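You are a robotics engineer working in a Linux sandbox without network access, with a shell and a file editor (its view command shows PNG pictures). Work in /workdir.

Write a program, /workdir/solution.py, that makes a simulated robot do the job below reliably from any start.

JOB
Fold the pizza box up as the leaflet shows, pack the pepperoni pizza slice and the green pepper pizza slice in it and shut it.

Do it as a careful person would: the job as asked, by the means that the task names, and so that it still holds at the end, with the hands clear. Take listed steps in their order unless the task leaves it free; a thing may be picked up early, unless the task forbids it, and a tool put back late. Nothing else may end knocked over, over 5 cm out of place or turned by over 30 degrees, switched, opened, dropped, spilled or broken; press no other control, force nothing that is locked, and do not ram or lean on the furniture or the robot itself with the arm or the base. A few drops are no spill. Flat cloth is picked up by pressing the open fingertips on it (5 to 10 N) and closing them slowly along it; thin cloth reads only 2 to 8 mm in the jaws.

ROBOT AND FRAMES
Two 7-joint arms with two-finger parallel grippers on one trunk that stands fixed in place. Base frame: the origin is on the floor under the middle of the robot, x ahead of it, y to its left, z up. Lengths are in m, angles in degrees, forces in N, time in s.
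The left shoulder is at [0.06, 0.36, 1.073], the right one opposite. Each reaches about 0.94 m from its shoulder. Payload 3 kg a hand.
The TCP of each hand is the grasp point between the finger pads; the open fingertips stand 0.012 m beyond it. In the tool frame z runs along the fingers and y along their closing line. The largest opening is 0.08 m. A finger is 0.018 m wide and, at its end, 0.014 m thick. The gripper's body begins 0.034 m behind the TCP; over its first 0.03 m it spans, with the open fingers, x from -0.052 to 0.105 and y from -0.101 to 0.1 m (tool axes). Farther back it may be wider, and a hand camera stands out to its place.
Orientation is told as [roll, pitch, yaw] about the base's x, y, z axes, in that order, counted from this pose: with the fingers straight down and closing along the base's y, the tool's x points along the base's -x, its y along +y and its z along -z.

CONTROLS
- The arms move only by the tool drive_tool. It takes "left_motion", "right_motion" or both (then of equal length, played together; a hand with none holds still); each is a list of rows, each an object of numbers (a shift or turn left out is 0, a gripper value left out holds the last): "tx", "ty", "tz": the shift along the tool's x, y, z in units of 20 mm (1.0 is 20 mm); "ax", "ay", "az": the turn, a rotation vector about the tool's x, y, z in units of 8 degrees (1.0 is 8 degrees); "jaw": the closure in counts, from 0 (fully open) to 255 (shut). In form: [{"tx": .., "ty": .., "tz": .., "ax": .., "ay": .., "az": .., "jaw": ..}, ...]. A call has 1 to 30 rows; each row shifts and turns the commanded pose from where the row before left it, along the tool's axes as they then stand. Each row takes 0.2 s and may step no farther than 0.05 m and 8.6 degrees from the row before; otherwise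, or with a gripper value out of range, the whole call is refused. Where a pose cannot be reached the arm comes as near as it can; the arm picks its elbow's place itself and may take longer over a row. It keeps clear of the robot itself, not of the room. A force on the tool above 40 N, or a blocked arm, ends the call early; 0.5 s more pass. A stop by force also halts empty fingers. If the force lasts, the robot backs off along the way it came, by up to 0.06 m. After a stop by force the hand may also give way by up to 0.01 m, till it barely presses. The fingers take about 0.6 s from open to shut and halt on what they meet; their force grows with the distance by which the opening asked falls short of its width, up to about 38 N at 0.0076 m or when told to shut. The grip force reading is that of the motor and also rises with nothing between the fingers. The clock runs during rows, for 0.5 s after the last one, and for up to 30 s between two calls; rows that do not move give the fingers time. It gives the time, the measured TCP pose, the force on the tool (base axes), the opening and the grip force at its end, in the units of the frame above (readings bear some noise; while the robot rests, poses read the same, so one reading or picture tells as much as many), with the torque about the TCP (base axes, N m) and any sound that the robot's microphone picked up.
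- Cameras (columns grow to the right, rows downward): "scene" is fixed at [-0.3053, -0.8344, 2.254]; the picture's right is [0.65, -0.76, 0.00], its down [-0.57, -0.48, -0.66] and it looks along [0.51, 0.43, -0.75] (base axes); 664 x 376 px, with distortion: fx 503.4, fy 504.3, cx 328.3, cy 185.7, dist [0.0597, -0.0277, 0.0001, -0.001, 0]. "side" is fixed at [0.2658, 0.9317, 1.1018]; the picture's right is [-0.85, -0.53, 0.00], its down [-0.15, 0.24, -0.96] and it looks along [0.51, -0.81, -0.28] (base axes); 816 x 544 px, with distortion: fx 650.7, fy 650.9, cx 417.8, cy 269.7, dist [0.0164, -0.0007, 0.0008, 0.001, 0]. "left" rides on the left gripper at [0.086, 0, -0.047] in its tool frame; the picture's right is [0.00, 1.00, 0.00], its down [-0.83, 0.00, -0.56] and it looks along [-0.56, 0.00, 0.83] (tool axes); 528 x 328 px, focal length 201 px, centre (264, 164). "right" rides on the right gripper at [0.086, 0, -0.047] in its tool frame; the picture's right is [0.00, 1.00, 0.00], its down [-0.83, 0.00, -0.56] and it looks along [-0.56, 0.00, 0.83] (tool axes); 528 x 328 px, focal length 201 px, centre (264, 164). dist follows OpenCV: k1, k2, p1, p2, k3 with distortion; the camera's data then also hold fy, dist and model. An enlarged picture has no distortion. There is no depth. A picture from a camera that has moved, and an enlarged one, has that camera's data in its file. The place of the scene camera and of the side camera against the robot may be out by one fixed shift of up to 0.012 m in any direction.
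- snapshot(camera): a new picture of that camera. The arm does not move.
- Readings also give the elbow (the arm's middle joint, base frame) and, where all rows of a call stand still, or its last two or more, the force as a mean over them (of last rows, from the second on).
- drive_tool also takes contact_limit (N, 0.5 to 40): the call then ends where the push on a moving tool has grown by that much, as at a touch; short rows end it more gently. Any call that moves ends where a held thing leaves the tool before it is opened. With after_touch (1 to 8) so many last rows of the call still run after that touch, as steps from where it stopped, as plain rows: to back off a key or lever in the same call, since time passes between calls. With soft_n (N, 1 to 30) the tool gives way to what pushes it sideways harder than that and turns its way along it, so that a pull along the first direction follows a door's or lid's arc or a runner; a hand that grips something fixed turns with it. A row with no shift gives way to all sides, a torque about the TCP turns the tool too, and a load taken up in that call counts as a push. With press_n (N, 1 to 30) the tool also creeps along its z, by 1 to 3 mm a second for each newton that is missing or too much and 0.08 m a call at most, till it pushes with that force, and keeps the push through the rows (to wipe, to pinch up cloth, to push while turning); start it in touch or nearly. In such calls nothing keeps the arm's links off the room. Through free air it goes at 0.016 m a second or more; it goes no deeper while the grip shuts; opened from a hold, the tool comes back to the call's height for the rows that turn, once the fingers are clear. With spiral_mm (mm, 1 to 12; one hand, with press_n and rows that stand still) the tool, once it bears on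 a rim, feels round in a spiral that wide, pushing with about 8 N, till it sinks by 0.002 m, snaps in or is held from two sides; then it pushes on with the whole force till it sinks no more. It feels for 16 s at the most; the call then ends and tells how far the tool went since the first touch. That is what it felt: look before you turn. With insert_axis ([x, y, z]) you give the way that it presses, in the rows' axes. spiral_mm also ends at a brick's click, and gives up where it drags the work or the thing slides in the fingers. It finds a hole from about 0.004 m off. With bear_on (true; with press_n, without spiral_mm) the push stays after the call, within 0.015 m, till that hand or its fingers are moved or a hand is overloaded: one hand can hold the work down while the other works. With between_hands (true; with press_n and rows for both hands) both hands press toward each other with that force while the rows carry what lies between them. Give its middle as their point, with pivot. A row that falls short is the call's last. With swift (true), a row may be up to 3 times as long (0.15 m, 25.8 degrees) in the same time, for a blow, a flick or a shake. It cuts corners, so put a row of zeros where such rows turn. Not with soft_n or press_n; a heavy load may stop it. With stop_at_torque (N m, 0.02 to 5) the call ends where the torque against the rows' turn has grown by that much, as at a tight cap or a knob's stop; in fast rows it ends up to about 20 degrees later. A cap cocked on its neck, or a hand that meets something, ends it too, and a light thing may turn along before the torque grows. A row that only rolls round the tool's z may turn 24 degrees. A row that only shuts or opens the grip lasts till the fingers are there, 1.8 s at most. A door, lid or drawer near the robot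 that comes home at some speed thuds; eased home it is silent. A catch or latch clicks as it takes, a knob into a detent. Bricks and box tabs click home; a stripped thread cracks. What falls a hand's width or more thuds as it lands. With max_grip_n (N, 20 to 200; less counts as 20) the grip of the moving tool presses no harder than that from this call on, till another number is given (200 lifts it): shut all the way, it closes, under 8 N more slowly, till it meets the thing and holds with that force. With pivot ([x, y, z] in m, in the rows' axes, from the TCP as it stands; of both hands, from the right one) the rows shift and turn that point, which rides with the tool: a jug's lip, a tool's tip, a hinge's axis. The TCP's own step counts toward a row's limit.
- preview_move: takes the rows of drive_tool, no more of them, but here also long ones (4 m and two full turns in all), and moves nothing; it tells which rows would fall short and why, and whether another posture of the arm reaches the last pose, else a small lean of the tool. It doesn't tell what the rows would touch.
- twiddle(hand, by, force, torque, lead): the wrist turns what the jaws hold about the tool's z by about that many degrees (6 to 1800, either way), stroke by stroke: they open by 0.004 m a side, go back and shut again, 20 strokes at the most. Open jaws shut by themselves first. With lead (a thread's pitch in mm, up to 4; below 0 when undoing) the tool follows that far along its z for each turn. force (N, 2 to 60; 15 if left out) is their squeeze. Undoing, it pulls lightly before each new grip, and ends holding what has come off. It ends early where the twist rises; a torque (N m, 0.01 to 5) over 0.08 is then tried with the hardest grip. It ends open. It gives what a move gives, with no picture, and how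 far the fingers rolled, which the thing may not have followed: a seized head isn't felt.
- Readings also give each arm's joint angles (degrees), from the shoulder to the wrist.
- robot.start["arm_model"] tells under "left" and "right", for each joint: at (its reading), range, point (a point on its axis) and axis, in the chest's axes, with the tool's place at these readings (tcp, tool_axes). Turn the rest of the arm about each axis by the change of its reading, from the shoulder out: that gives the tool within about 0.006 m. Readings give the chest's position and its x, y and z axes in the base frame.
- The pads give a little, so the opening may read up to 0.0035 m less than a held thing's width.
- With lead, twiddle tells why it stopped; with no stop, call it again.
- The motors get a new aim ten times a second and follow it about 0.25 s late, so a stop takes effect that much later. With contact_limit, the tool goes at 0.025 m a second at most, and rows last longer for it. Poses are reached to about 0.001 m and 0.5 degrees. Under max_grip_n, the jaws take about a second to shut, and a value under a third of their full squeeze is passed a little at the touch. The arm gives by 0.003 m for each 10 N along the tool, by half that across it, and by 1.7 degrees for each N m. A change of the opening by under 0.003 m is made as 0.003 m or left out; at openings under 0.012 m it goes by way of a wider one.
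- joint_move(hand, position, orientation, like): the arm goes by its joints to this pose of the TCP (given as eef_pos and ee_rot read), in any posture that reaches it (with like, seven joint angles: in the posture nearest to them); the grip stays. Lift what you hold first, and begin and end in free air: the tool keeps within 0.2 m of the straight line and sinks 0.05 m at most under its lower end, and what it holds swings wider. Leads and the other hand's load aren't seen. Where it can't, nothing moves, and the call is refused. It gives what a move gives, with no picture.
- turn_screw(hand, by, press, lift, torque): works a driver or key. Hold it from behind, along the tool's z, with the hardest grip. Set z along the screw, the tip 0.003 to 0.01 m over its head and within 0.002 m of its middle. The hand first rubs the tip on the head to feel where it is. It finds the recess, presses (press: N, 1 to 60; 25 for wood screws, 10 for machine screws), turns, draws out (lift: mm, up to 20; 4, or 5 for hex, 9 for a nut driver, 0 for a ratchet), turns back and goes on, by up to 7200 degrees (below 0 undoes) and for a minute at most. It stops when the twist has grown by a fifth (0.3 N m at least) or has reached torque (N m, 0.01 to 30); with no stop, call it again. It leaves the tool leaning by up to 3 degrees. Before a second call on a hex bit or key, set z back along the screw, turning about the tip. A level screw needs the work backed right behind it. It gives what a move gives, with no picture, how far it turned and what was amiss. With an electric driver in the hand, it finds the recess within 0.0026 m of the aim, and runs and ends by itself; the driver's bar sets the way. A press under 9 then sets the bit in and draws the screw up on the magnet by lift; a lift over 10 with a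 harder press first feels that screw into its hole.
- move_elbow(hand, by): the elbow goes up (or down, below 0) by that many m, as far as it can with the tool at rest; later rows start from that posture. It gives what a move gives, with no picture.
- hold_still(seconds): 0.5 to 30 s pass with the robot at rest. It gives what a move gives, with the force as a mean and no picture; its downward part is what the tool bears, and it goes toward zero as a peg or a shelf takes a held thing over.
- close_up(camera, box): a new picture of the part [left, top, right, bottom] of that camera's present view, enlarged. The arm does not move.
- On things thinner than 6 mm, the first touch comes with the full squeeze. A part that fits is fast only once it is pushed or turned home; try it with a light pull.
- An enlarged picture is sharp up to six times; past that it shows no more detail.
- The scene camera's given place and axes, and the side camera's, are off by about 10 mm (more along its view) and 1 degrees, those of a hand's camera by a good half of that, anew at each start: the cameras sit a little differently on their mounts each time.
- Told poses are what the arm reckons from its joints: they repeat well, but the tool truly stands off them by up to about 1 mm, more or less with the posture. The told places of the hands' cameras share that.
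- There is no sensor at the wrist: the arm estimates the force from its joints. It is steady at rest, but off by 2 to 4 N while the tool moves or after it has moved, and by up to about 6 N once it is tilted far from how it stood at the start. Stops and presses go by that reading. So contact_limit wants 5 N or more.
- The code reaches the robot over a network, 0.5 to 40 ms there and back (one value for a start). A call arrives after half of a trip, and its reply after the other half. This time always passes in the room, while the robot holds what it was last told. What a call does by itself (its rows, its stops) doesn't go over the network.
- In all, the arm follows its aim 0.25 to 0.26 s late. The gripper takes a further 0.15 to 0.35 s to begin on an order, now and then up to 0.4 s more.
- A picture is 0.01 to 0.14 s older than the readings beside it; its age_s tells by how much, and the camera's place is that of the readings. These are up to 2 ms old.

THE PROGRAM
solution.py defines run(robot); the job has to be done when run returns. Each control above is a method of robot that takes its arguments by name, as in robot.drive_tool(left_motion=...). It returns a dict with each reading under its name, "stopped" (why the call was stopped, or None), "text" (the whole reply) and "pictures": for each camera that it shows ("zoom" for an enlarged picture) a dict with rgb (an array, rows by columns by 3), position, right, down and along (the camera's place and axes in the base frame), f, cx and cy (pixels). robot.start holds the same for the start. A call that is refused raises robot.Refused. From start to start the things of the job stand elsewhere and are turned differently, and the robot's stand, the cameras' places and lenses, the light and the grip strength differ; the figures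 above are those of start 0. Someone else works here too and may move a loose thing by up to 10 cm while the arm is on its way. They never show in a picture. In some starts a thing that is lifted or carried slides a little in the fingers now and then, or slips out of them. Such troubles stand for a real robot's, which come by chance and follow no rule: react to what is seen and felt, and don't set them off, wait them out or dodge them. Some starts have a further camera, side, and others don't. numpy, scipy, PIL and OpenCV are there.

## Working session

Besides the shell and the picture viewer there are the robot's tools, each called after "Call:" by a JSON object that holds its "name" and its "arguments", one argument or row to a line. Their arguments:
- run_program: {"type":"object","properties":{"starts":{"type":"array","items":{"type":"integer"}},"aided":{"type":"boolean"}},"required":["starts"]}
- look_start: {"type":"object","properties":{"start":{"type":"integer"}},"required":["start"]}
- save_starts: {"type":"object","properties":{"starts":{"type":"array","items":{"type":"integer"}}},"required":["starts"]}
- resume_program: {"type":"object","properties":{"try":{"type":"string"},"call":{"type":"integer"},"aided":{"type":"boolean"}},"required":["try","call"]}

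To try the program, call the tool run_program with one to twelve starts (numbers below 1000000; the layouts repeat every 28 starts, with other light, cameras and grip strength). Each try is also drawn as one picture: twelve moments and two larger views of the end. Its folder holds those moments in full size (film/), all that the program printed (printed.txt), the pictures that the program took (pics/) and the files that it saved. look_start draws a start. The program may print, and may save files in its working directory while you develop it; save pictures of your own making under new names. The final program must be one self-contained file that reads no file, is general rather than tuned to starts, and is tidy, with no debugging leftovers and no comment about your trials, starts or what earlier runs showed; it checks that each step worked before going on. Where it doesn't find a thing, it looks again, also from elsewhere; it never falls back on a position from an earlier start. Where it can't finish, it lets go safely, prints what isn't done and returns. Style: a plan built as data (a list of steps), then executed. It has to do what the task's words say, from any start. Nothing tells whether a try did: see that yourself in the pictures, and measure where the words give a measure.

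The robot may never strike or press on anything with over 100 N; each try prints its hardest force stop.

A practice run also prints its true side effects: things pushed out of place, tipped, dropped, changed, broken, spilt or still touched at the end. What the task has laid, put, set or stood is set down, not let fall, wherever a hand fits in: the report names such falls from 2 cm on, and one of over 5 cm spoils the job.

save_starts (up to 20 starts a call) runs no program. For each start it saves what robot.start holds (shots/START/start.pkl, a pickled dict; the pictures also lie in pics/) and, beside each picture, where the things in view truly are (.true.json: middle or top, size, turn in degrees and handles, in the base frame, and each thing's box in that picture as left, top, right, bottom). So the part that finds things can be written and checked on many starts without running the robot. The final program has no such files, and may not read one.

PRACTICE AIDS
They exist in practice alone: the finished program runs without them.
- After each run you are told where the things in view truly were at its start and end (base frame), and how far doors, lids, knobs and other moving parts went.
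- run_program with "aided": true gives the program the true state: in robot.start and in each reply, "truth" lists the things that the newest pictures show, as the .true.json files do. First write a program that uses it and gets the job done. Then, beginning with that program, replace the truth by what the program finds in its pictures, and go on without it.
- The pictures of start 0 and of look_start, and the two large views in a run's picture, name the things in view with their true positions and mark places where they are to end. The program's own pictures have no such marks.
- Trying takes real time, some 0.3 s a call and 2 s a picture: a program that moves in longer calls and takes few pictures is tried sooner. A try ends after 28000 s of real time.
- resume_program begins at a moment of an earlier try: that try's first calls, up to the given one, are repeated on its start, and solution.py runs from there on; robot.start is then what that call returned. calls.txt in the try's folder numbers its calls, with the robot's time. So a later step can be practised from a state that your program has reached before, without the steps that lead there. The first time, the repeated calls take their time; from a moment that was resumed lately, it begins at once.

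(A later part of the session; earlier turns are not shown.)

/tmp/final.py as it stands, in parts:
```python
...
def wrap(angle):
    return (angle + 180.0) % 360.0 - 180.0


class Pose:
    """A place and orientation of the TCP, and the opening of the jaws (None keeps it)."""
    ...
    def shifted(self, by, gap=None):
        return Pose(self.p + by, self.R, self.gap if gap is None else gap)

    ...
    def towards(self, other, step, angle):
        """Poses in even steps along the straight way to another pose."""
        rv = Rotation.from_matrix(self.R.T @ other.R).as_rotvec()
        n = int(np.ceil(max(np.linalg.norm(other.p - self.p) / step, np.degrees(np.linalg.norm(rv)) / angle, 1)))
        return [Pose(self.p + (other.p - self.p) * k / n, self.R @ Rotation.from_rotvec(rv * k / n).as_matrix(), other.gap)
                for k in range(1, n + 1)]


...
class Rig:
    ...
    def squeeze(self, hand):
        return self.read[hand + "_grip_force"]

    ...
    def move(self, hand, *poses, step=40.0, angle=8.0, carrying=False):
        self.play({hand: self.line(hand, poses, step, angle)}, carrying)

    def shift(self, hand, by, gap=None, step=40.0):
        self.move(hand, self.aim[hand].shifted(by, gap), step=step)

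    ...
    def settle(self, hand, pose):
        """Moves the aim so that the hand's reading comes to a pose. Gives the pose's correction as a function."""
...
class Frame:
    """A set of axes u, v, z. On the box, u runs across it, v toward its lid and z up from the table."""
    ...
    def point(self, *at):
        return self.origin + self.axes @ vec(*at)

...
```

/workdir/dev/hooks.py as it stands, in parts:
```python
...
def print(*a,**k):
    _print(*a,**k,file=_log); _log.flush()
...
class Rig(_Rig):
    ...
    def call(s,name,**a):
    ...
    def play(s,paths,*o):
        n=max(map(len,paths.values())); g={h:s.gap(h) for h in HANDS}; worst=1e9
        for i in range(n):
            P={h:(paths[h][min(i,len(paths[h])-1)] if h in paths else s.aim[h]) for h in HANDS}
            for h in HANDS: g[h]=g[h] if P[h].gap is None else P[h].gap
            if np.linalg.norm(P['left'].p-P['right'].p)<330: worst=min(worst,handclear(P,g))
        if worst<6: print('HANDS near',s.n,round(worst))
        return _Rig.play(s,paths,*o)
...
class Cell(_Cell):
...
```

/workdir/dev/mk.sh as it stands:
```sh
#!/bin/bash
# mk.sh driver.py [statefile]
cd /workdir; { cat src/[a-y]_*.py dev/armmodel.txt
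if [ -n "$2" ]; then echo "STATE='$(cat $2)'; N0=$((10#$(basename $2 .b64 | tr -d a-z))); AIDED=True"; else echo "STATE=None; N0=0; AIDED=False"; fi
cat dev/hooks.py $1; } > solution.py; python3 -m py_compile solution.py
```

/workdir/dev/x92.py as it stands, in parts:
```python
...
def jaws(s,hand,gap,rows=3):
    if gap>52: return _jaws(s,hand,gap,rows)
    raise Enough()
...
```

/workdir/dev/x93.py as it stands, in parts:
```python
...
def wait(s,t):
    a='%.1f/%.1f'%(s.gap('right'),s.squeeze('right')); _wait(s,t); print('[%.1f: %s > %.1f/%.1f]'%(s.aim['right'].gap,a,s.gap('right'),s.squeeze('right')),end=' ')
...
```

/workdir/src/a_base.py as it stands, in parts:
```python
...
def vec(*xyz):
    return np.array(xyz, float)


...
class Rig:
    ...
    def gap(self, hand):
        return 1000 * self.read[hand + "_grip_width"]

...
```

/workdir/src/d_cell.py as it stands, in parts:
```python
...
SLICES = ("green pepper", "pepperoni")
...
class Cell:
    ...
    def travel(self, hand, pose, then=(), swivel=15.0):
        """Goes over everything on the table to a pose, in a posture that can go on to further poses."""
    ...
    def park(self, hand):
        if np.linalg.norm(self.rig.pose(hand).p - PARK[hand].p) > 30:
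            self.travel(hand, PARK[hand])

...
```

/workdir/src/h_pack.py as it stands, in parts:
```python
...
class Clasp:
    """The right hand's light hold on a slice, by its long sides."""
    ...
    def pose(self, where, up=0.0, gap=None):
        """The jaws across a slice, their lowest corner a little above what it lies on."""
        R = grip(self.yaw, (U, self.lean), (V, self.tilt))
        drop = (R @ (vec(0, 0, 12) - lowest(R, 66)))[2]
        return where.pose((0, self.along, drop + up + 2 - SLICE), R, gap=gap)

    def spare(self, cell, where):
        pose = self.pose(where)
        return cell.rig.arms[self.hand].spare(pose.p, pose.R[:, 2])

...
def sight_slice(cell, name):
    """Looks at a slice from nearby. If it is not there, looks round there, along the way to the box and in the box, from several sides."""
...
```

```bash
cd /workdir; cat dev/hooks.py; cat > dev/x95.py <<'EOF'
VERBOSE=0
def run(robot):
    cell=Cell(robot); rig=cell.rig; cell.park('left')
    name=max(SLICES,key=lambda each: Clasp(90).spare(cell, cell.slices[each]))
    where=sight_slice(cell,name)
    clasp=Clasp(min((-90, 90), key=lambda yaw: abs(wrap(where.yaw + yaw - 40)))); clasp.name=name
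    home=where; rng=np.random.default_rng(2)
    cell.travel('right', clasp.pose(where, 70, 70), [clasp.pose(where)])
    def truth():
        rig.call('snapshot',camera='right'); t=rig.T[name+' pizza slice']; return Frame(1000*np.array(t['centre'])+5*Z,t['yaw']),t['tilt']
    def st(): return '%.1f/%.1f'%(rig.gap('right'),rig.squeeze('right'))
    for k in range(24):
        where,_=truth(); e=rng.normal(size=3)*(1.5,2,0.7)
        where=Frame(where.point(e[0],e[1],0),where.yaw+e[2])
        rig.move('right', clasp.pose(where, 25,70), clasp.pose(where, 4), step=12)
        rig.move('right', rig.settle('right', clasp.pose(where, 3))(clasp.pose(where)), step=2)
        rig.jaws('right',53.3,4); a=st(); rig.wait(1.5); b0=st()
        aim=rig.aim['right']=Pose(rig.aim['right'].p,rig.aim['right'].R)
        z0=rig.pose('right').p[2]-where.origin[2]
        off,up=aim.shifted(8*Z),aim.shifted(40*Z); far=up.shifted(vec(-100,0,0))
        path=aim.towards(off,4,8)+off.towards(up,18,8)+up.towards(far,35,8)+far.towards(up,35,8)+[up]*8
        n=rig.n; rig.patience=5; rig.play({'right':path})
        f,tilt=truth(); b=st()
        sunk=rig.pose('right').p[2]-f.origin[2]-z0
        print(a,b0,'|',b,'sunk %.1f tilt %d calls %d'%(sunk,tilt,rig.n-n),e)
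        if sunk>15: rig.jaws('right',70,3); rig.shift('right',20*Z); continue
        rig.move('right',clasp.pose(home,3),step=8); rig.jaws('right',62,3); rig.shift('right',40*Z)
EOF
dev/mk.sh dev/x95.py runs/104_start1018/state420.b64
```

```text
# ---------------- dev only ----------------
import pickle, sys, time
from PIL import Image
_log=open('log.txt','w'); _print=print
def print(*a,**k):
    _print(*a,**k,file=_log); _log.flush()
np.set_printoptions(suppress=True,linewidth=220,precision=1)
def _seg(a,b,n=8): return a+(b-a)*np.linspace(0,1,n)[:,None]
HB=[((-9,9),(-54,54),(-5,12)),((-24,24),(-101,101),(-60,-34)),((-31,31),(-103,103),(-108,-60)),((-53,-28),(-18,18),(-80,-43)),((75,108),(-17,17),(-81,-48))]
def _boxpts(bx,d=12):
    g=[np.linspace(a,b,max(2,int((b-a)/d)+1)) for a,b in bx]
    return np.stack(np.meshgrid(*g),-1).reshape(-1,3)
HP=np.vstack([_boxpts(b) for b in HB[1:]])
def spheres(arm,q):
    P,A,p,R=arm.forward(np.array(q,float)); z=R[:,2]
    S=[np.c_[_seg(P[0],P[2]),[65]*8],np.c_[_seg(P[2],P[3],3),[68]*3],np.c_[_seg(P[3],P[4],10),[58]*10],np.c_[_seg(P[4],p-210*z,3),[55]*3],np.c_[_seg(p-250*z,p-150*z,4),[52,52,48,44]]]
    b=-arm.outward*A[5]; f=(P[3]-P[4])/np.linalg.norm(P[3]-P[4])
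    S.append(np.array([[*(P[4]+75*b),55],[*(P[4]+85*b+50*f),40],[*(P[4]+80*b+100*f),35],[*(P[4]+55*b+160*f),40]]))
    return np.vstack(S),p,R
def boxdist(pts,p,R,gap):
    L=(pts-p)@R; out=[]
    for i,b in enumerate(HB):
        b=np.array(b,float)
        if i==0: b[1]=(-gap/2-24,gap/2+24); b[2]=(-34,12)
        d=np.maximum(b[:,0]-L,L-b[:,1]); out.append(np.linalg.norm(np.maximum(d,0),axis=1)+np.minimum(d.max(1),0))
    return np.min(out,0)
def clearance(rig):
    S={h:spheres(rig.arms[h],rig.read[h+'_joint angles']) for h in HANDS}
    a,b=S['left'][0],S['right'][0]
    arm=(np.linalg.norm(a[:,None,:3]-b[None,:,:3],axis=2)-a[:,3:]-b[:,3]).min()
    hand=1e9
    for h,o in(('left','right'),('right','left')):
        s,p,R=S[h]; s2,p2,R2=S[o]
        hand=min(hand,(boxdist(s2[:,:3],p,R,rig.gap(h))-s2[:,3]).min(),boxdist(HP@R2.T+p2,p,R,rig.gap(h)).min())
    return round(arm),round(hand)
def tableclear(arm,q,edge=430):
    S=spheres(arm,q)[0]; return round(float((np.hypot(np.maximum(S[:,2]-740,0),np.maximum(edge-S[:,0],0))-S[:,3]).min()))
def handclear(P,g):
    out=1e9
    for h,o in(('left','right'),('right','left')):
        z=P[o].R[:,2]; p=P[o].p
        out=min(out,boxdist(HP@P[o].R.T+p,P[h].p,P[h].R,g[h]).min(),(boxdist(_seg(p-250*z,p-150*z,4),P[h].p,P[h].R,g[h])-[52,52,48,44]).min())
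    return out
HIDE=[]; TIMES=Counter()
import base64,zlib,os
_Rig=Rig
SHORT=lambda k:k.replace('left ','L').replace('right ','R').replace('front ','f').replace('back ','b').replace('lid w','w').replace('lid f','f').replace(' ','')
class Rig(_Rig):
    def __init__(s,robot):
        s.T={}; s.near={}; s.k=0; s.cams={}; s.n=N0; s.robot=robot; s.aided='truth' in robot.start or AIDED
        st=dict(robot.start)
        s.eat(st)
        if 'left_eef_pos' not in st or 'chest position' not in st: st.update(robot.hold_still(seconds=0.5)); s.n+=1
        st.setdefault('arm_model',ARM_MODEL)
        class P: pass
        p=P(); p.start=st
        _Rig.__init__(s,p); s.robot=robot
    def eat(s,r):
        for t in r.get('truth',[]) or []: s.T[t['name'].replace('pizza box ','')]=t; t['n']=s.n
    def call(s,name,**a):
        t=time.time()
        try: r=_Rig.call(s,name,**a); TIMES[name]+=time.time()-t; TIMES['n'+name]+=1
        except s.robot.Refused as e:
            s.n+=1; print('REFUSED',s.n,name,str(e)[:200]); raise
        s.n+=1; s.eat(r)
        if r.get('stopped'): print('STOP',s.n,name,r['stopped'][:60],[(s.force(h).round(),round(s.gap(h),1)) for h in HANDS if h+' hand' in r['stopped']])
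        for l in r['text'].split('\n'):
            if 'out of reach' in l: print('SHORT',s.n,l[:160])
            if 'sound' in l or 'heard' in l: print('SOUND',s.n,l[:100])
        if name in('drive_tool','joint_move'):
            c=clearance(s)
            c=(*c,*[tableclear(s.arms[h],s.read[h+'_joint angles']) for h in HANDS])
            if min(c)<6: print('CLEAR',s.n,c)
            for h in HANDS:
                q=np.array(s.read[h+'_joint angles']); m=np.minimum(q-s.arms[h].range[:,0],s.arms[h].range[:,1]-q)
                if m.min()<5 and s.near.get((h,m.argmin()),-99)<s.n-25: s.near[h,m.argmin()]=s.n; print('JOINT',s.n,h,m.argmin()+1,q.round())
        return r
    def play(s,paths,*o):
        n=max(map(len,paths.values())); g={h:s.gap(h) for h in HANDS}; worst=1e9
        for i in range(n):
            P={h:(paths[h][min(i,len(paths[h])-1)] if h in paths else s.aim[h]) for h in HANDS}
            for h in HANDS: g[h]=g[h] if P[h].gap is None else P[h].gap
            if np.linalg.norm(P['left'].p-P['right'].p)<330: worst=min(worst,handclear(P,g))
        if worst<6: print('HANDS near',s.n,round(worst))
        return _Rig.play(s,paths,*o)
    def zoom(s,cam,P,rad):
        if cam not in s.cams: s.cams[cam]=s.call('snapshot',camera=cam)['pictures'][cam]
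        pic=s.cams[cam]
        d=P/1000-pic['position']; z=d@pic['along']
        u=pic['cx']+pic['f']*(d@pic['right'])/z; v=pic['cy']+pic['f']*(d@pic['down'])/z; r=pic['f']*rad/1000/z
        H,W=pic['rgb'].shape[:2]; ru=r*W/H
        return s.call('close_up',camera=cam,box=[int(max(0,u-ru)),int(max(0,v-r)),int(min(W,u+ru)),int(min(H,v+r))])['pictures']['zoom']
    def save(s,img,tag):
        Image.fromarray(img).save('v%03d_%s.png'%(s.n,str(tag).replace(' ','')))
    def true(s):
        M={'pizza box':(0,0),'right side':(91.5,0),'left side':(-91.5,0),'front wall':(0,-96.5),'back wall':(0,96.5)}
        ks=[k for k in M if k in s.T and s.T[k]['n']==s.n]
        if len(ks)<2: return None
        A=np.array([M[k] for k in ks]);Q=1000*np.array([s.T[k].get('pivot',s.T[k]['centre'])[:2] for k in ks]);a=A-A.mean(0);q=Q-Q.mean(0)
        th=np.degrees(np.arctan2((a[:,0]*q[:,1]-a[:,1]*q[:,0]).sum(),(a*q).sum()))
        return Frame((*(Q.mean(0)-turn(Z,th)[:2,:2]@A.mean(0)),740),th)
    def angles(s):
        return ' '.join('%s=%d'%(SHORT(k),round(t['now'])) for k,t in sorted(s.T.items()) if "now" in t and t['n']==s.n and abs(t["now"])>1.5 and not any(x in k for x in HIDE))
def boxerr(cell):
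    T=cell.rig.true()
    return '' if T is None else 'err %s'%np.r_[T.local(cell.box.origin)[:2],wrap(cell.box.yaw-T.yaw)]
def slicerr(cell,name,f):
    t=cell.rig.T.get(name+' pizza slice')
    if not t or t['n']!=cell.rig.n: return ''
    T=Frame(1000*np.array(t['centre']),t['yaw']); return 'err %s'%np.r_[T.local(f.origin),wrap(f.yaw-T.yaw)]
VERBOSE=0; PEEK=None
def note(cell,h,tag,extra=''):
    r=cell.rig; B=cell.box; p=r.pose(h); t=''
    if not VERBOSE: return
    if PEEK and r.aided:
        r.save(r.zoom(PEEK[0],B.point(*PEEK[1]),PEEK[2])['rgb'],tag); t=boxerr(cell)+' '+r.angles()
    print(' ',r.n,tag,h[0],np.ravel(extra) if len(extra) else B.local(p.p+12*p.R[:,2]),'e',(p.p-r.aim[h].p)@B.axes,'F',(r.force(h)@B.axes).round(),'w %.1f %.0f'%(r.gap(h),r.read[h+'_grip_force']),t)
_Cell=Cell
class Cell(_Cell):
    def __init__(s,robot):
        _Cell.__init__(s,robot)
        if STATE:
            d=pickle.loads(zlib.decompress(base64.b64decode(STATE)))
            F=lambda x: Frame(*x)
            s.mounts,s.calibrated,s.folds=d['mounts'],d['calibrated'],d['folds']; s.box=F(d['box']); s.slices={k:F(v) for k,v in d['slices'].items()}
            s.room=Room.__new__(Room); s.room.edge=d['edge']; s.room.maps=[m.astype(np.float32) for m in d['maps']]
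            s.rig.aim={h:Pose(*d['aim'][h]) for h in HANDS}; s.__dict__.update(d['more']); s.packed={k:F(v) for k,v in d.get('packed',{}).items()}
            if len(s.packed)==2: s.room.low=BOARD
    def dump(s,tag=''):
        F=lambda f:(f.origin,f.axes)
        if s.room is None: return
        d=dict(mounts=s.mounts,calibrated=s.calibrated,folds=s.folds,box=F(s.box),slices={k:F(v) for k,v in s.slices.items()},edge=s.room.edge,maps=[np.clip(m,-300,300).astype(np.int16) for m in s.room.maps],aim={h:(a.p,a.R,a.gap) for h,a in s.rig.aim.items()},more={k:v for k,v in s.__dict__.items() if k in('done',)},packed={k:F(v) for k,v in s.packed.items()})
        open('state%03d.b64'%s.rig.n,'wb').write(base64.b64encode(zlib.compress(pickle.dumps(d))))
        print('STATE',s.rig.n,tag)
    def shoot(s,hand):
        shot=_Cell.shoot(s,hand)
        if s.box is not None:
            T=s.rig.true()
            pickle.dump(dict(hand=hand,pic=dict(rgb=shot.rgb.astype(np.uint8),f=shot.f,cx=shot.centre[0]+.5,cy=shot.centre[1]+.5,position=shot.origin/1000,right=shot.axes[:,0],down=shot.axes[:,1],along=shot.axes[:,2]),tcp=shot.tcp,mount=s.mounts[hand],box=(s.box.origin,s.box.axes),folds=dict(s.folds),true=T and (T.origin,T.axes),T=dict(s.rig.T),n=s.rig.n,bare=np.packbits(shot.bare)),open('shot%03d.pkl'%s.rig.n,'wb'))
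        return shot
    def calibrate(s,hand):
        _Cell.calibrate(s,hand); print('CAL',s.rig.n,hand,s.mounts[hand],boxerr(s))
    def look(s,hand,*a,**k):
        B=s.box
        try: _Cell.look(s,hand,*a,**k)
        except Trouble:
            print('LOST',s.rig.n,hand,sum(s.fits.values()),s.rig.angles()); raise
        d=np.linalg.norm(s.box.origin-B.origin)+2*abs(wrap(s.box.yaw-B.yaw))
        print('LOOK',s.rig.n,hand[0],np.r_[s.box.origin[:2],s.box.yaw].round(),'moved %.1f'%d,boxerr(s),sum(s.fits.values()),' '.join('%s=%d'%(SHORT(k),round(v)) for k,v in sorted(s.folds.items()) if abs(v)>1.5 and not any(x in k for x in HIDE)),'|',s.rig.angles())
STOP_AT=None
class Enough(Exception): pass
def begin(cell,step):
    cell.dump(step.words)
    if STOP_AT and STOP_AT in step.words: raise Enough()
    if cell.angle('front wall')>78: HIDE[:]=['ear','front wall','inner','top','side']
_run=run
def run(robot):
    t=time.time()
    try: _run(robot); print('TIMES',round(time.time()-t),round(time.process_time()),{k:round(v) for k,v in TIMES.items()})
    except Enough: print('ENOUGH')
    except Exception:
        import traceback; print('CRASH',traceback.format_exc())
```

Call:
{"name": "resume_program", "arguments": {
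  "try": "104_start1018",
  "call": 420,
  "aided": true
}}

```text
start 1018: the program ran to its end; ended at 1235 s after 268 calls; force stops 0; side effects: none; picture: runs/111_start1018/film.png
truly, at the start (base frame, m): pizza box middle [0.714, 0.094, 0.741], turned 1.0 degrees; pepperoni pizza slice middle [0.701, -0.192, 0.761], turned -93.0 degrees; pizza box inside top [0.714, 0.095, 0.743], turned 1.0 degrees; green pepper pizza slice middle [0.86, -0.208, 0.761], turned -98.0 degrees; pizza box left back ear middle [0.597, 0.213, 0.741], turned to 0.0 degrees (shut 90.0, open 0.0); pizza box left side middle [0.598, 0.093, 0.741], turned to 0.0 degrees (shut 90.0, open 0.0); pizza box back wall middle [0.713, 0.215, 0.741], turned to -0.0 degrees (shut 90.0, open 0.0); pizza box left lid wing middle [0.606, 0.332, 0.741], turned to 0.0 degrees (shut 90.0, open 0.0); pizza box lid middle [0.712, 0.33, 0.741], turned to 0.0 degrees (shut 90.0, open 0.0); pizza box left front ear middle [0.599, -0.03, 0.741], turned to -0.0 degrees (shut 90.0, open 0.0); pizza box front wall middle [0.715, -0.027, 0.741], turned to -0.0 degrees (shut 90.0, open 0.0); pizza box right back ear middle [0.828, 0.215, 0.741], turned to 0.0 degrees (shut 90.0, open 0.0); pizza box right side middle [0.829, 0.095, 0.741], turned to 0.0 degrees (shut 90.0, open 0.0); pizza box wall top middle [0.715, -0.054, 0.741], turned to -0.0 degrees (shut 90.0, open 0.0); pizza box inner wall middle [0.715, -0.081, 0.741], turned to 0.0 degrees (shut 90.0, open 0.0); serving board middle [0.78, -0.2, 0.746], turned -96.0 degrees
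truly, at the end (base frame, m): pizza box middle [0.629, 0.091, 0.741], turned 86.0 degrees; pepperoni pizza slice middle [0.706, -0.192, 0.761], turned -93.0 degrees; pizza box inside top [0.627, 0.092, 0.743], turned 86.0 degrees; green pepper pizza slice middle [0.86, -0.208, 0.761], turned -98.0 degrees; serving board middle [0.78, -0.2, 0.746], turned -96.0 degrees; pizza box left side middle [0.622, 0.0, 0.766], turned to 89.7 degrees (shut 90.0, open 0.0); pizza box wall top middle [0.722, 0.085, 0.79], turned to 78.5 degrees (shut 90.0, open 0.0); pizza box inner wall middle [0.718, 0.085, 0.767], turned to 100.5 degrees (shut 90.0, open 0.0); pizza box front wall middle [0.725, 0.085, 0.766], turned to 89.5 degrees (shut 90.0, open 0.0); pizza box left back ear middle [0.529, 0.034, 0.766], turned to 85.1 degrees (shut 90.0, open 0.0); pizza box left lid wing middle [0.416, 0.009, 0.835], turned to 57.5 degrees (shut 90.0, open 0.0); pizza box back wall middle [0.513, 0.1, 0.755], turned to 35.0 degrees (shut 90.0, open 0.0); pizza box right side middle [0.635, 0.183, 0.766], turned to 90.0 degrees (shut 90.0, open 0.0); pizza box right back ear middle [0.538, 0.163, 0.765], turned to 85.4 degrees (shut 90.0, open 0.0); pizza box right lid wing middle [0.43, 0.203, 0.835], turned to 57.5 degrees (shut 90.0, open 0.0); box leaflet middle [0.993, 0.109, 0.873], turned -91.0 degrees
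truly, parts that move: pizza box left back ear turns from 90 (shut) to 0 (open) degrees: 0 at the start, 0 to 85.1 on the way, 85.1 at the end; pizza box left side turns from 90 (shut) to 0 (open) degrees: 0 at the start, 0 to 89.7 on the way, 89.7 at the end; pizza box back wall turns from 90 (shut) to 0 (open) degrees: -0 at the start, -0 to 35 on the way, 35 at the end; pizza box left lid wing turns from 90 (shut) to 0 (open) degrees: 0 at the start, 0 to 57.5 on the way, 57.5 at the end; pizza box lid turns from 90 (shut) to 0 (open) degrees: 0 at the start, -1.6 to 0 on the way, -1.6 at the end; pizza box left front ear turns from 90 (shut) to 0 (open) degrees: -0 at the start, -0 to -0 on the way, -0 at the end; pizza box front wall turns from 90 (shut) to 0 (open) degrees: -0 at the start, -0 to 89.5 on the way, 89.5 at the end; pizza box right back ear turns from 90 (shut) to 0 (open) degrees: 0 at the start, 0 to 85.4 on the way, 85.4 at the end
```

```bash
cd /workdir; grep -v "^SLICE\|^STATE" runs/111_start1018/log.txt | cut -c1-150
```

```text
53.7/1.9 53.7/1.4 | 53.9/1.8 sunk 0.5 tilt 0 calls 2 [ 0.3 -1.  -0.3]
53.0/0.5 53.0/0.9 | 53.9/2.1 sunk 0.9 tilt 0 calls 2 [-3.7  3.6  0.8]
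53.2/0.4 53.5/1.2 | 53.9/2.1 sunk 0.9 tilt 0 calls 2 [-0.5  1.5  0.2]
53.2/0.6 53.2/1.1 | 53.7/1.9 sunk 0.9 tilt 0 calls 2 [-0.8  2.  -0.2]
53.9/0.2 53.7/0.2 | 53.5/0.0 sunk 40.7 tilt 9 calls 2 [-0.5 -1.6  0.3]
51.5/0.7 51.5/1.1 | 51.7/1.7 sunk 2.2 tilt 9 calls 2 [-0.1  1.1 -0.4]
51.7/1.5 51.7/1.2 | 51.9/1.9 sunk 1.8 tilt 0 calls 2 [ 0.2 -1.8  0.6]
53.5/1.2 53.5/1.5 | 53.7/1.6 sunk 0.8 tilt 0 calls 2 [0.3 0.7 0.3]
51.7/0.7 51.7/1.1 | 51.9/2.1 sunk 0.9 tilt 0 calls 2 [-1.5  1.6  1.4]
53.2/0.8 53.2/0.7 | 53.7/1.2 sunk 1.4 tilt 0 calls 2 [-2.5 -3.5 -1.1]
51.7/1.6 51.7/1.0 | 51.9/1.8 sunk 1.6 tilt 0 calls 2 [1.3 0.3 0.8]
53.5/1.8 53.5/1.3 | 53.7/1.7 sunk 1.6 tilt 0 calls 2 [1.1 0.4 0.2]
53.2/1.4 53.2/1.3 | 53.5/1.8 sunk 1.0 tilt 0 calls 2 [-0.3  1.7 -0.8]
51.7/0.9 51.7/0.5 | 51.7/1.0 sunk 0.3 tilt 0 calls 2 [-0.6  0.5  1.3]
54.6/0.0 54.6/0.1 | 54.6/0.1 sunk 39.9 tilt 0 calls 2 [-1.1 -2.2 -0.4]
51.7/0.6 51.7/0.9 | 51.7/0.9 sunk 0.0 tilt 0 calls 2 [ 1.5 -0.5  0.9]
54.3/0.1 54.3/0.0 | 54.3/0.0 sunk 39.5 tilt 0 calls 2 [-2.8  2.3  0.7]
54.6/0.0 54.6/0.0 | 54.6/0.1 sunk 39.8 tilt 0 calls 2 [-2.1  0.3  0.9]
51.7/0.6 51.7/0.5 | 51.9/2.1 sunk 1.2 tilt 1 calls 2 [0.1 2.  1.7]
53.7/1.9 53.9/2.2 | 53.9/2.3 sunk 0.8 tilt 0 calls 2 [ 0.4 -0.6 -0.5]
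53.0/0.5 53.2/0.6 | 53.7/1.6 sunk 0.7 tilt 0 calls 2 [ 1.  -0.4 -0.1]
51.7/1.5 51.9/2.1 | 52.1/2.0 sunk 1.5 tilt 0 calls 2 [-0.2  1.3 -0.7]
51.7/0.7 51.7/1.6 | 52.1/2.1 sunk 2.4 tilt 1 calls 2 [-2.3 -4.9  0.8]
54.6/0.0 54.6/0.0 | 54.6/0.1 sunk 39.7 tilt 0 calls 2 [ 0.1  3.  -0. ]
```

```bash
cd /workdir; cat src/c_see.py src/d_cell.py
```

```text
class Shot:
    """A picture of a hand's camera. Its tone is 0 on the blue table, about 0.5 on grey things and 1 on the card."""

    def __init__(self, hand, picture, tcp):
        self.hand, self.tcp, self.f = hand, tcp, picture["f"]
        self.origin = 1000 * np.array(picture["position"], float)
        self.axes = Rotation.from_matrix(np.c_[picture["right"], picture["down"], picture["along"]]).as_matrix()
        self.centre = vec(picture["cx"], picture["cy"]) - 0.5
        self.rgb = np.asarray(picture["rgb"], np.float32)
        soft = cv2.GaussianBlur(self.rgb, (0, 0), 0.8) + 6
        warmth = np.log(soft[..., 0] / soft[..., 2])
        blue = (warmth < -0.15) & (soft[..., 2] > 60)
        self.tone = (warmth - (np.median(warmth[blue]) if blue.sum() > 500 else -0.38)) / 0.76
        self.step = self.rgb[..., 0] - self.rgb[..., 2]
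        self.bare = np.ones(self.tone.shape, np.uint8)

    def corrected(self, mount, sag=np.zeros(6)):
        """This picture, with the camera shifted and turned on its mount, and the hand off its told pose by a sag."""
        shot, lean = copy.copy(self), turn(sag[3:], 1.0)
        shot.origin = self.tcp + sag[:3] + lean @ (self.origin + self.axes @ mount[:3] - self.tcp)
        shot.axes = lean @ self.axes @ turn(mount[3:], 1.0)
        return shot

    def project(self, points):
        seen = (points - self.origin) @ self.axes
        return self.centre + self.f * seen[..., :2] / np.maximum(seen[..., 2:], 1e-3)

    @staticmethod
    def sample(image, pixels, outside=0.5):
        flat = np.clip(pixels, -9, 9999).reshape(-1, 2).astype(np.float32)
        flat = np.pad(flat, ((0, -len(flat) % 1024), (0, 0))).reshape(-1, 1024, 2)
        values = cv2.remap(image, flat, None, cv2.INTER_LINEAR, borderValue=(outside,) * 3)
        return values.reshape(-1, *image.shape[2:])[:pixels.size // 2].reshape(*pixels.shape[:-1], *image.shape[2:])


def rim(outline, spacing):
    """Points along an outline, each with the direction of its edge."""
    points, ways = [], []
    for a, b in zip(outline, outline[1:] + outline[:1]):
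        a, b = vec(*a, 0), vec(*b, 0)
        length = np.linalg.norm(b - a)
        n = int(length / spacing + 0.4)
        points += [a + (b - a) * (k + 0.5) / n for k in range(n)]
        ways += [(b - a) / length] * n
    return np.array(points), np.array(ways)


RIMS = {name: rim(outline, 7.0) for name, (_, _, _, outline) in PANELS.items()}


def place(frame, points):
    return frame.origin + points @ frame.axes.T


def match_outline(shot, box, folds, reach):
    """Pairs points on the outline of the box as it should look with the card-to-table edges within some pixels of them."""
    frames = panels(box, folds)
    cover = np.zeros(3 * np.array(shot.tone.shape), np.uint8)
    corners = {}
    for name, frame in frames.items():
        solid = np.array([(u, v, z) for z in (0, CARD) for u, v in PANELS[name][3]], float)
        corners[name] = np.clip(shot.project(place(frame, solid)), -3000, 3000)
        for face in np.split(corners[name], 2):
            cv2.fillPoly(cover, [np.int32(face * 48)], 1, shift=4)
    steps = np.arange(-reach - 4, reach + 4.1, 0.5)
    matches = []
    for name, frame in frames.items():
        points, ways = RIMS[name]
        low, high = (shot.project(place(frame, points + Z * z)) for z in (0, CARD))
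        along = shot.project(place(frame, points + ways)) - low
        normal = along[:, ::-1] * (1, -1) / (np.linalg.norm(along, axis=1)[:, None] + 1e-9)
        normal *= np.sign(((low - corners[name].mean(axis=0)) * normal).sum(axis=1))[:, None]
        top = ((high - low) * normal).sum(axis=1) > 0
        pixel = np.where(top[:, None], high, low)
        free = sum(shot.sample(cover, 3 * (pixel + k * normal), 1) for k in (0.7, 1.5, 2.5, 5)) == 0
        lines = pixel[:, None] + steps[:, None] * normal[:, None]
        tone, step = shot.sample(shot.tone, lines), shot.sample(shot.step, lines, 0)
        edge = (np.minimum(tone[:, :-16], tone[:, 2:-14]) > 0.72) & (np.maximum(tone[:, 14:-2], tone[:, 16:]) < 0.3)
        edge &= shot.sample(shot.bare, lines[:, 8:-8], 0) > 0
        drop = (step[:, 7:-9] - step[:, 9:-7]) * edge / (1 + (steps[8:-8] / reach) ** 2)
        inside, outside = pixel - 2.5 * normal, pixel + 3 * normal
        wrong = free & (shot.sample(cover, 3 * inside, 0) > 0) & (shot.sample(shot.bare, outside, 0) > 0)
        wrong &= (shot.sample(shot.tone, inside) < 0.3) | (shot.sample(shot.tone, outside) > 0.85)
        found, offsets = free & (drop.max(axis=1) > 5), []
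        for profile, k in zip(step[found], drop[found].argmax(axis=1) + 8):
            fall = np.maximum(profile[k - 4:k + 4] - profile[k - 3:k + 5], 0) ** 2
            offsets.append(fall @ (steps[k - 4:k + 4] + 0.25) / fall.sum())
        matches.append((name, (points + np.outer(top, Z * CARD))[found], pixel[found] + normal[found] * np.array(offsets)[:, None],
                        normal[found], wrong.sum()))
    return matches


def fit_box(shots, mount, box, folds, loose=None, calibrate=False, reaches=(12, 6, 3, 2), unsure=(60, 20)):
    """Fits the box's place to one camera's pictures; with it the loose folds (name: how unsure) and, if asked, the mount.

    Gives the box, its folds, the mount, and for each panel how many outline points fit and how many are plainly wrong.
    """
    loose = loose or {}
    stands = [next(k for k, other in enumerate(shots) if np.linalg.norm(other.tcp - shot.tcp) < 3) for shot in shots]
    stands = np.unique(stands, return_inverse=True)[1]
    start = np.r_[box.origin[:2], box.yaw, [folds.get(name, 0.0) for name in loose], mount, np.zeros(6 * stands.max() + 6)]
    spread = np.r_[unsure[0], unsure, list(loose.values()), vec(6, 6, 6, 0.6, 0.6, 0.6) * (1 if calibrate else 1e-3),
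                   [0.4, 0.4, 0.6, 0.2, 0.2, 0.1] * (stands.max() + 1)]

    def unpack(x):
        x = start + x * spread
        sixes = x[3 + len(loose):].reshape(-1, 6)
        views = [shot.corrected(sixes[0], sixes[1 + k]) for shot, k in zip(shots, stands)]
        return Frame((*x[:2], box.origin[2]), x[2]), {**folds, **dict(zip(loose, x[3:]))}, sixes[0], views

    def misses(x, matches):
        at, bent, _, views = unpack(x)
        frames = panels(at, bent)
        return [(name, ((view.project(place(frames[name], points)) - pixels) * normals).sum(axis=1), wrong)
                for view, found in zip(views, matches) for name, points, pixels, normals, wrong in found]

    def cost(x, matches, scale):
        miss = np.concatenate([each for _, each, _ in misses(x, matches)])
        return np.r_[np.sign(miss) * np.sqrt(np.log1p((miss / scale) ** 2)), x]

    x = np.zeros(len(start))
    for reach in reaches:
        at, bent, _, views = unpack(x)
        matches = [match_outline(view, at, bent, reach) for view in views]
        x = least_squares(cost, x, args=(matches, reach / 4), method="lm", max_nfev=8 * len(x)).x
    fits = {name: np.zeros(2, int) for name in PANELS}
    for name, miss, wrong in misses(x, matches):
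        fits[name] += (np.abs(miss) < 1.2).sum(), wrong
    return (*unpack(x)[:3], fits)


def search_box(shots, folds, xs, ys, yaws):
    """The place on a grid at which the box covers the most card and the least table, with table all round it."""
    flat = Frame((0, 0, 0), 0)
    inner, plan = [], np.zeros((800, 800), np.uint8)
    for name, (_, _, _, outline) in PANELS.items():
        frame, points = panel(flat, name, folds), rim(outline, 45.0 if name != "wall top" else 999.0)[0].reshape(-1, 3)
        middle = vec(*np.mean(outline, axis=0), 0)
        inner += list(place(frame, points + 10 * (middle - points) / np.linalg.norm(middle - points, axis=1)[:, None]))
        cv2.fillPoly(plan, [np.int32(place(frame, np.array([(*p, 0) for p in outline]))[:, :2] + 400)], 1)
    ring = max(cv2.findContours(cv2.dilate(plan, np.ones((25, 25))), cv2.RETR_EXTERNAL, cv2.CHAIN_APPROX_NONE)[0], key=len)[::30, 0] - 400.0
    points = np.vstack([inner, np.c_[ring, np.zeros(len(ring))]])
    weights = np.r_[np.ones(len(inner)), -0.5 * np.ones(len(ring))] / len(inner)
    maps = [cv2.GaussianBlur(np.float32(shot.tone > 0.75) - np.float32(shot.tone < 0.25), (0, 0), 2) for shot in shots]
    grid = np.array([(x, y, TABLE) for x in xs for y in ys])
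    best = []
    for yaw in yaws:
        placed = grid[:, None] + points @ turn(Z, yaw).T
        score = sum(shot.sample(image, shot.project(placed), 0) for shot, image in zip(shots, maps)) @ weights
        best.append((score.max(), Frame(grid[score.argmax()], yaw)))
    return max(best, key=lambda each: each[0])[1]


def top_view(shot, image, frame, us, vs, outside):
    """A picture as it lies on a level plane: rows along the frame's u, columns along its v."""
    u, v = np.meshgrid(us, vs, indexing="ij")
    return shot.sample(image, shot.project(place(frame, np.dstack([u, v, 0 * u]))), outside)


HUES = np.float32([(0, 1, 0), (1.5, -1.5, 0), (0, 0.7, -0.7)])


def slice_pattern(name, step):
    """The top of a slice in a dark margin: cheese, four toppings in a zigzag, sauce and crust."""
    image = np.full((121, 273, 3), (140, 105, 65), np.float32)
    image[7:114, 7:266] = 190, 80, 55
    image[7:114, 7:222] = 245, 235, 165
    image[14:107, 234:258] = 228, 172, 95
    for k in range(4):
        if name == "pepperoni":
            cv2.circle(image, (42 + 50 * k, 60 + 17 * (-1) ** k), 25, (185, 80, 78), -1)
        else:
            cv2.circle(image, (42 + 50 * k, 60 - 17 * (-1) ** k), 23, (95, 110, 55), 6)
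    frame = (np.arange(-(half // step), half // step + 1) * step * 2 + 2 * half for half in (30, 68))
    rows, columns = (np.int32(each) for each in frame)
    return np.ascontiguousarray(cv2.GaussianBlur(image, (0, 0), 1.5 * step)[rows][:, columns])


def find_slice(shot, name, around, radius):
    """The axes of a slice whose top is level with a point and within a distance of it, and how well it matches (0 to 1)."""
    best, image = (-1.0, Frame(around, 0.0)), cv2.transform(shot.rgb, HUES)
    for step, turns in ((2.5, np.arange(0, 360, 6)), (1.0, np.arange(-4.5, 5, 1.5))):
        pattern, guess = cv2.transform(slice_pattern(name, step), HUES), best[1]
        us, vs = (np.arange(-(radius // step) - n // 2, radius // step + n // 2 + 1) * step for n in pattern.shape[:2])
        best, margin = (-1.0, guess), round(7 / step)
        cheese = np.s_[margin:-margin, margin:-4 * margin]
        for angle in turns:
            frame = Frame(guess.origin, guess.yaw + angle)
            view = top_view(shot, image, frame, us, vs, 0)
            scores = sum(cv2.matchTemplate(view[part], pattern[part], cv2.TM_CCOEFF_NORMED) for part in (np.s_[:], cheese)) / 2
            spot = np.unravel_index(scores.argmax(), scores.shape)
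            if scores[spot] > best[0]:
                best = (scores[spot], Frame(frame.point(*(vec(*spot) - radius // step) * step, 0), frame.yaw))
        radius = 8
    return best[1], float(best[0])


class Room:
    """Where the table is free, seen from above. Low things are the board and the slices; all else counts as tall."""

    STEP, XS, YS = 5.0, np.arange(100, 1300, 5.0), np.arange(-800, 1100, 5.0)
    low = BOARD + SLICE + 4

    def __init__(self, shots, box, slices):
        level = Frame((0, 0, TABLE), 0.0)
        free = np.zeros((len(self.XS), len(self.YS)), np.uint8)
        for shot in shots:
            blue = np.float32((shot.tone < 0.25) & (shot.rgb[..., 2] > 70))
            free |= top_view(shot, blue, level, self.XS, self.YS, 0) > 0.5
        _, labels, sizes, _ = cv2.connectedComponentsWithStats(cv2.morphologyEx(free, cv2.MORPH_OPEN, np.ones((3, 3))))
        free = np.uint8((labels > 0) & (sizes[labels, cv2.CC_STAT_AREA] > 0.15 * sizes[1:, cv2.CC_STAT_AREA].max()))
        fronts = self.XS[free.argmax(axis=0)][free.sum(axis=0) > 40]
        self.edge = float(np.percentile(fronts, 30))
        for _, _, _, outline in PANELS.values():
            corners = self.cells(place(box, np.array([(*p, 0) for p in outline], float)))
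            cv2.fillPoly(free, [corners[:, ::-1].copy()], 1)
            cv2.polylines(free, [corners[:, ::-1].copy()], True, 1, 4)
        free[self.XS < self.edge + 20] = 1
        free = cv2.morphologyEx(free, cv2.MORPH_CLOSE, np.ones((4, 4)))
        low = np.zeros_like(free)
        for each in slices:
            cv2.line(low, *(tuple(map(int, self.cells(each.point(0, v, 0))[::-1])) for v in (-50, 50)), 1, 38)
        self.maps = [self.STEP * (cv2.distanceTransform(mask, cv2.DIST_L2, 5) - cv2.distanceTransform(1 - mask, cv2.DIST_L2, 5))
                     for mask in (free, free | low)]

    def cells(self, points):
        return np.int32(np.round((points[..., :2] - (self.XS[0], self.YS[0])) / self.STEP))

    def clearance(self, points):
        """How far each point is from the things on the table."""
        cells = np.clip(self.cells(points), 0, (len(self.XS) - 1, len(self.YS) - 1))
        anything, tall = (each[cells[..., 0], cells[..., 1]] for each in self.maps)
        height = points[..., 2] - TABLE
        return np.minimum(np.maximum(anything, 3 * (height - self.low)), tall + 0.2 * height)

    def bare(self, shot):
        """The pixels of a picture whose rays pass the other things by and end on free table."""
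        rows, columns = np.indices(shot.tone.shape)
        rays = np.dstack([columns - shot.centre[0], rows - shot.centre[1], np.full(rows.shape, shot.f)]) @ shot.axes.T
        ends, passing = (shot.origin + rays * (z - shot.origin[2]) / np.minimum(rays[..., 2:], -1) for z in (TABLE, TABLE + BOARD))
        return (np.minimum(self.clearance(ends), self.clearance(passing)) > 14) & (ends[..., 0] > self.edge + 8)


LOCAL = Frame((0, 0, 0), 0.0)
SLICES = ("green pepper", "pepperoni")
LID = ("back wall", "lid")
MATCH = 0.45
PARK = {"left": Pose((400, 500, 1100), DOWN, 80), "right": Pose((400, -500, 1100), DOWN, 80)}
SURVEY = {"left": Pose((520, 280, 1130), grip(0, (V, 18)), 80), "right": Pose((520, -220, 1130), grip(0, (V, 18)), 80)}

# Corners of the gripper's body, its camera and the wrist, in tool axes.
HULL = np.array([(x, y, z) for xs, ys, zs in (((-31, 31), (-103, 0, 103), (-34, -108)), ((108,), (-17, 17), (-48, -81)), ((-53,), (0,), (-43,)),
                                              ((-55, 55), (0,), (-200, -270)), ((0,), (-55, 55), (-200, -270)))
                 for x in xs for y in ys for z in zs], float)


def hull(pose):
    half = (80 if pose.gap is None else pose.gap) / 2 + 14
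    return pose.p + np.vstack([(0, -half, 12), (0, half, 12), HULL]) @ pose.R.T


def hand_parts(pose, gap):
    """The corners of a gripper's body and of each of its fingers."""
    finger = np.array([(x, gap / 2 + y, z) for x in (-11, 11) for y, z in ((-2, 14), (18, 14), (-2, -25), (45, -25))])
    return [pose.p + part @ pose.R.T for part in (HULL, finger, finger * (1, -1, 1))]


def outline(box, folds, spacing=40.0):
    """Points along the edges of all panels."""
    return np.vstack([place(frame, np.vstack([[(*p, 0) for p in PANELS[name][3]], *rim(PANELS[name][3], spacing)[0]]))
                      for name, frame in panels(box, folds).items()])


class Cell:
    """The robot with what it knows of the table: where the box lies, how far it is folded, and where there is room."""

    def __init__(self, robot):
        self.rig = Rig(robot)
        self.mounts = {hand: np.zeros(6) for hand in HANDS}
        self.calibrated = set()
        self.box, self.folds, self.room, self.slices, self.packed = None, {}, None, {}, {}
        self.hold = None

    def shoot(self, hand):
        picture = self.rig.call("snapshot", camera=hand)["pictures"][hand]
        shot = Shot(hand, picture, self.rig.pose(hand).p)
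        if self.room:
            shot.bare = np.uint8(self.room.bare(self.view(shot)))
        for each in HANDS:
            for part in hand_parts(self.rig.pose(each), self.rig.gap(each)):
                if ((part - shot.origin) @ shot.axes[:, 2]).min() > 10:
                    cv2.fillConvexPoly(shot.bare, cv2.convexHull(np.int32(self.view(shot).project(part))), 0)
        return shot

    def view(self, shot):
        return shot.corrected(self.mounts[shot.hand])

    def top(self, shape={}):
        """The height of the box's highest edge."""
        return TABLE + 30 if self.box is None else max(outline(self.box, {**self.folds, **shape})[:, 2].max(), TABLE + 30)

    def aloft(self, hand, pose, level):
        """A pose above a given one, over a level and far enough from the shoulder and from tall things for the hand to turn."""
        pose = pose.shifted(Z * max(0, level - hull(pose)[:, 2].min()))
        pose = pose.shifted(U * max(0, CRAMPED + 50 - self.rig.arms[hand].span(pose.p, pose.R[:, 2])))
        return pose.shifted(-U * np.clip(125 - self.room.clearance(pose.p), 0, 90)) if self.room else pose

    def travel(self, hand, pose, then=(), swivel=15.0):
        """Goes over everything on the table to a pose, in a posture that can go on to further poses."""
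        rig, level = self.rig, self.top() + 25
        for extra in (0, 40, 90, 150):
            start, end = (self.aloft(hand, each, level + extra) for each in (rig.aim[hand], pose))
            first = rig.arms[hand].posture(start, near=np.array(rig.read[hand + "_joint angles"], float))[0]
            angles, miss = rig.postures(hand, [end, pose, *then], swivel)
            way = [hull(Pose(*rig.arms[hand].forward(first + (angles[0] - first) * k)[2:])) for k in np.linspace(0, 1, 12)]
            if np.min(way, axis=(0, 1))[2] > level - 12:
                break
        if miss > 3:
            raise Trouble("a pose was out of reach")
        if np.linalg.norm(start.p - rig.aim[hand].p) > 1:
            rig.move(hand, rig.aim[hand].shifted(Z * (start.p - rig.aim[hand].p)), start)
        try:
            rig.swing(hand, end, angles[0])
        except rig.robot.Refused:
            rig.move(hand, end)
        if np.linalg.norm(end.p - pose.p) > 1 or pose.gap is not None and abs(pose.gap - rig.gap(hand)) > 3:
            rig.move(hand, pose.shifted(Z * (end.p - pose.p)), pose, step=25)

    def park(self, hand):
        if np.linalg.norm(self.rig.pose(hand).p - PARK[hand].p) > 30:
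            self.travel(hand, PARK[hand])

    def aside(self, hand):
        """Makes sure that a hand is out of the other's way."""
        if np.linalg.norm((self.rig.pose(hand).p - self.box.origin)[:2]) < 330:
            self.park(hand)

    def overviews(self):
        """Pictures of the whole table by both hands, from one pair of places after another."""
        for shift in ((0, 0, 0), (60, -110, 0), (-40, 130, 30)):
            for hand in HANDS[::1 if shift[1] > 0 else -1]:
                self.travel(hand, SURVEY[hand].shifted(vec(*shift)))
            yield [self.view(self.shoot(hand)) for hand in HANDS]

    def survey(self):
        """Finds the box, the slices and the free room, from as many places as it takes."""
        shots = []
        for pair in self.overviews():
            shots += pair
            self.box = self.find_box(pair)
            for name in SLICES:
                found, score = max((find_slice(shot, name, vec(720, -100, TABLE + BOARD + SLICE), 420) for shot in pair), key=lambda each: each[1])
                if score > MATCH:
                    self.slices[name] = found
            if len(shots) > 2 and self.box is not None and len(self.slices) == len(SLICES):
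                self.room = Room(shots, self.box, self.slices.values())
                return
        raise Trouble("the box or a slice is not to be seen")

    def relocate(self, shapes):
        """Measures the box anew, and searches the table for it if it is not where it was."""
        overviews = self.overviews()
        while True:
            try:
                return self.inspect("left", None, shapes)
            except Trouble:
                pair = next(overviews, None)
                if pair is None:
                    raise
                self.box = self.find_box(pair) or self.box

    def find_box(self, shots):
        """The box wherever it lies, or None."""
        best = (40, None)
        for half in (0, 180):
            guess = search_box(shots, self.folds, np.arange(450, 950, 16), np.arange(-400, 650, 16), half + np.arange(-90, 90, 6))
            for shot in shots:
                box, _, _, fits = fit_box([shot], np.zeros(6), guess, self.folds, calibrate=True, reaches=(14, 6, 3))
                good, wrong = sum(fits.values())
                best = max(best, (good - 5 * wrong, box), key=lambda each: each[0])
        return best[1]

    def calibrate(self, hand):
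        """Finds how a hand's camera sits on its mount, from pictures of the box taken while the hand turns on the spot."""
        if self.calibrated:
            self.overlook(other(hand), 1)
        self.park(other(hand))
        spot = vec(*self.box.point(0, 30, 0)[:2], self.top() + 170)
        shoulder = self.rig.arms[hand].points[1] * (1, 1, 0) + spot * Z
        while self.rig.arms[hand].spare(spot, -Z) < 40 or self.room.clearance(spot) < 125:
            spot += 0.02 * (shoulder - spot)
        yaws = (-190, -80, 30) if hand == "left" else (170, 60, -50)
        poses = [Pose(spot, grip(yaw), 80) for yaw in yaws]
        self.travel(hand, poses[0], poses[1:])
        shots = [self.shoot(hand)]
        for pose in poses[1:]:
            self.rig.move(hand, pose, angle=20)
            shots.append(self.shoot(hand))
        for y in (-170, 170):
            pose = Pose(vec(min(spot[0], 540), spot[1] + y, spot[2] + 30), grip(0), 80)
            if self.rig.arms[hand].spare(pose.p, -Z) > 20:
                self.rig.move(hand, pose)
                shots.append(self.shoot(hand))
        loose = slack(self.folds)
        for guess, unsure in ((lambda: self.box, (2, 0.2) if self.calibrated else (60, 20)), (lambda: self.find_box(shots) or self.box, (60, 20))):
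            box, folds, mount, fits = fit_box(shots, np.zeros(6), guess(), self.folds, loose, True, (16, 8, 4, 2), unsure)
            if trusty(fits, 200):
                self.box, self.folds, self.mounts[hand] = box, folds, mount
                self.calibrated.add(hand)
                return
        raise Trouble("the %s camera does not make out the box" % hand)

    def look(self, hand, loose=None, shapes=()):
        """Measures the box and its loose folds with a hand's camera. Of other shapes that it may have, one is taken if it fits clearly better."""
        shot, known, near = self.shoot(hand), self.box, np.arange(-120, 121, 8.0)

        def fit(shape, far, reaches=(12, 6, 3, 2)):
            folds, guess = {**self.folds, **shape}, known
            if far:
                guess = search_box([self.view(shot)], folds, known.origin[0] + near, known.origin[1] + near, known.yaw + np.arange(-40, 41, 4))
            free = {**slack(folds), **(loose or {}), **dict.fromkeys(shape, 12.0)}
            box, folds, _, fits = fit_box([shot], self.mounts[hand], guess, folds, free, False, reaches, (60, 20) if far else (4, 1.5))
            doubt = 8 + sum((folds[name] - angle) ** 2 for name, angle in shape.items()) / 50 if shape else 0
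            return sum(fits.values()) @ (1, -2) - doubt, box, folds, fits

        for far in (False, True):
            tries = [fit({}, far, (4, 3, 2))] + [fit(shape, far) for shape in ({}, *shapes)]
            _, box, folds, self.fits = max(tries, key=lambda each: each[0])
            if len(tries) > 2: print("MERIT", np.array([each[0] for each in tries]).round())
            if trusty(self.fits, 30):
                self.box, self.folds = box, folds
                return
        raise Trouble("the box is not where it was")

    def overlook(self, hand, e, loose=None, shapes=()):
        """Looks down on the box from over its front (e = -1) or back (e = 1) end, where its place shows best."""
        self.travel(hand, self.box.pose((0, 60 * e, 150), grip(-90 * e), gap=80))
        self.look(hand, loose, shapes)

    def inspect(self, hand, loose=None, shapes=()):
        """Looks at the box from above its side, where the lid's angle shows best."""
        s = 1 if hand == "left" else -1
        self.aside(other(hand))
        eye = self.box.pose((s * 110, 40, max(240, *(self.top(shape) - TABLE + 30 for shape in ({}, *shapes)))), grip(90 + 90 * s), gap=80)
        self.travel(hand, self.within(hand, eye))
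        self.look(hand, loose, shapes)

    def within(self, hand, pose):
        """A pose as near to a given one as the hand's reach and the tall things let it be."""
        arm = self.rig.arms[hand]
        for _ in range(40):
            if arm.spare(pose.p, pose.R[:, 2]) > 30 and self.room.clearance(hull(pose)).min() > 15:
                break
            pose = pose.shifted(0.012 * (arm.points[1] - pose.p) * (1, 1, 0))
        return pose

    def angle(self, *names):
        return sum(self.folds.get(name, 0.0) for name in names)


def slack(folds):
    """The folds that shift a little by themselves: a raised lid, and raised sides and their open ears till the front wall holds them."""
    angle = Counter(folds)
    sides = [name for name in PANELS if name.endswith("side") and angle[name] > 10 and angle["front wall"] < 78]
    ears = [name for name in PANELS if PANELS[name][0] in sides and angle[PANELS[name][0]] > 60 and angle[name] < 10]
    return {**dict.fromkeys(sides + [name for name in LID if angle["back wall"] > 10], 2.0), **dict.fromkeys(ears, 4.0)}


def other(hand):
    return HANDS[1 - HANDS.index(hand)]


def trusty(fits, least):
    good, wrong = sum(fits.values())
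    return good >= least and wrong <= 0.15 * good
```

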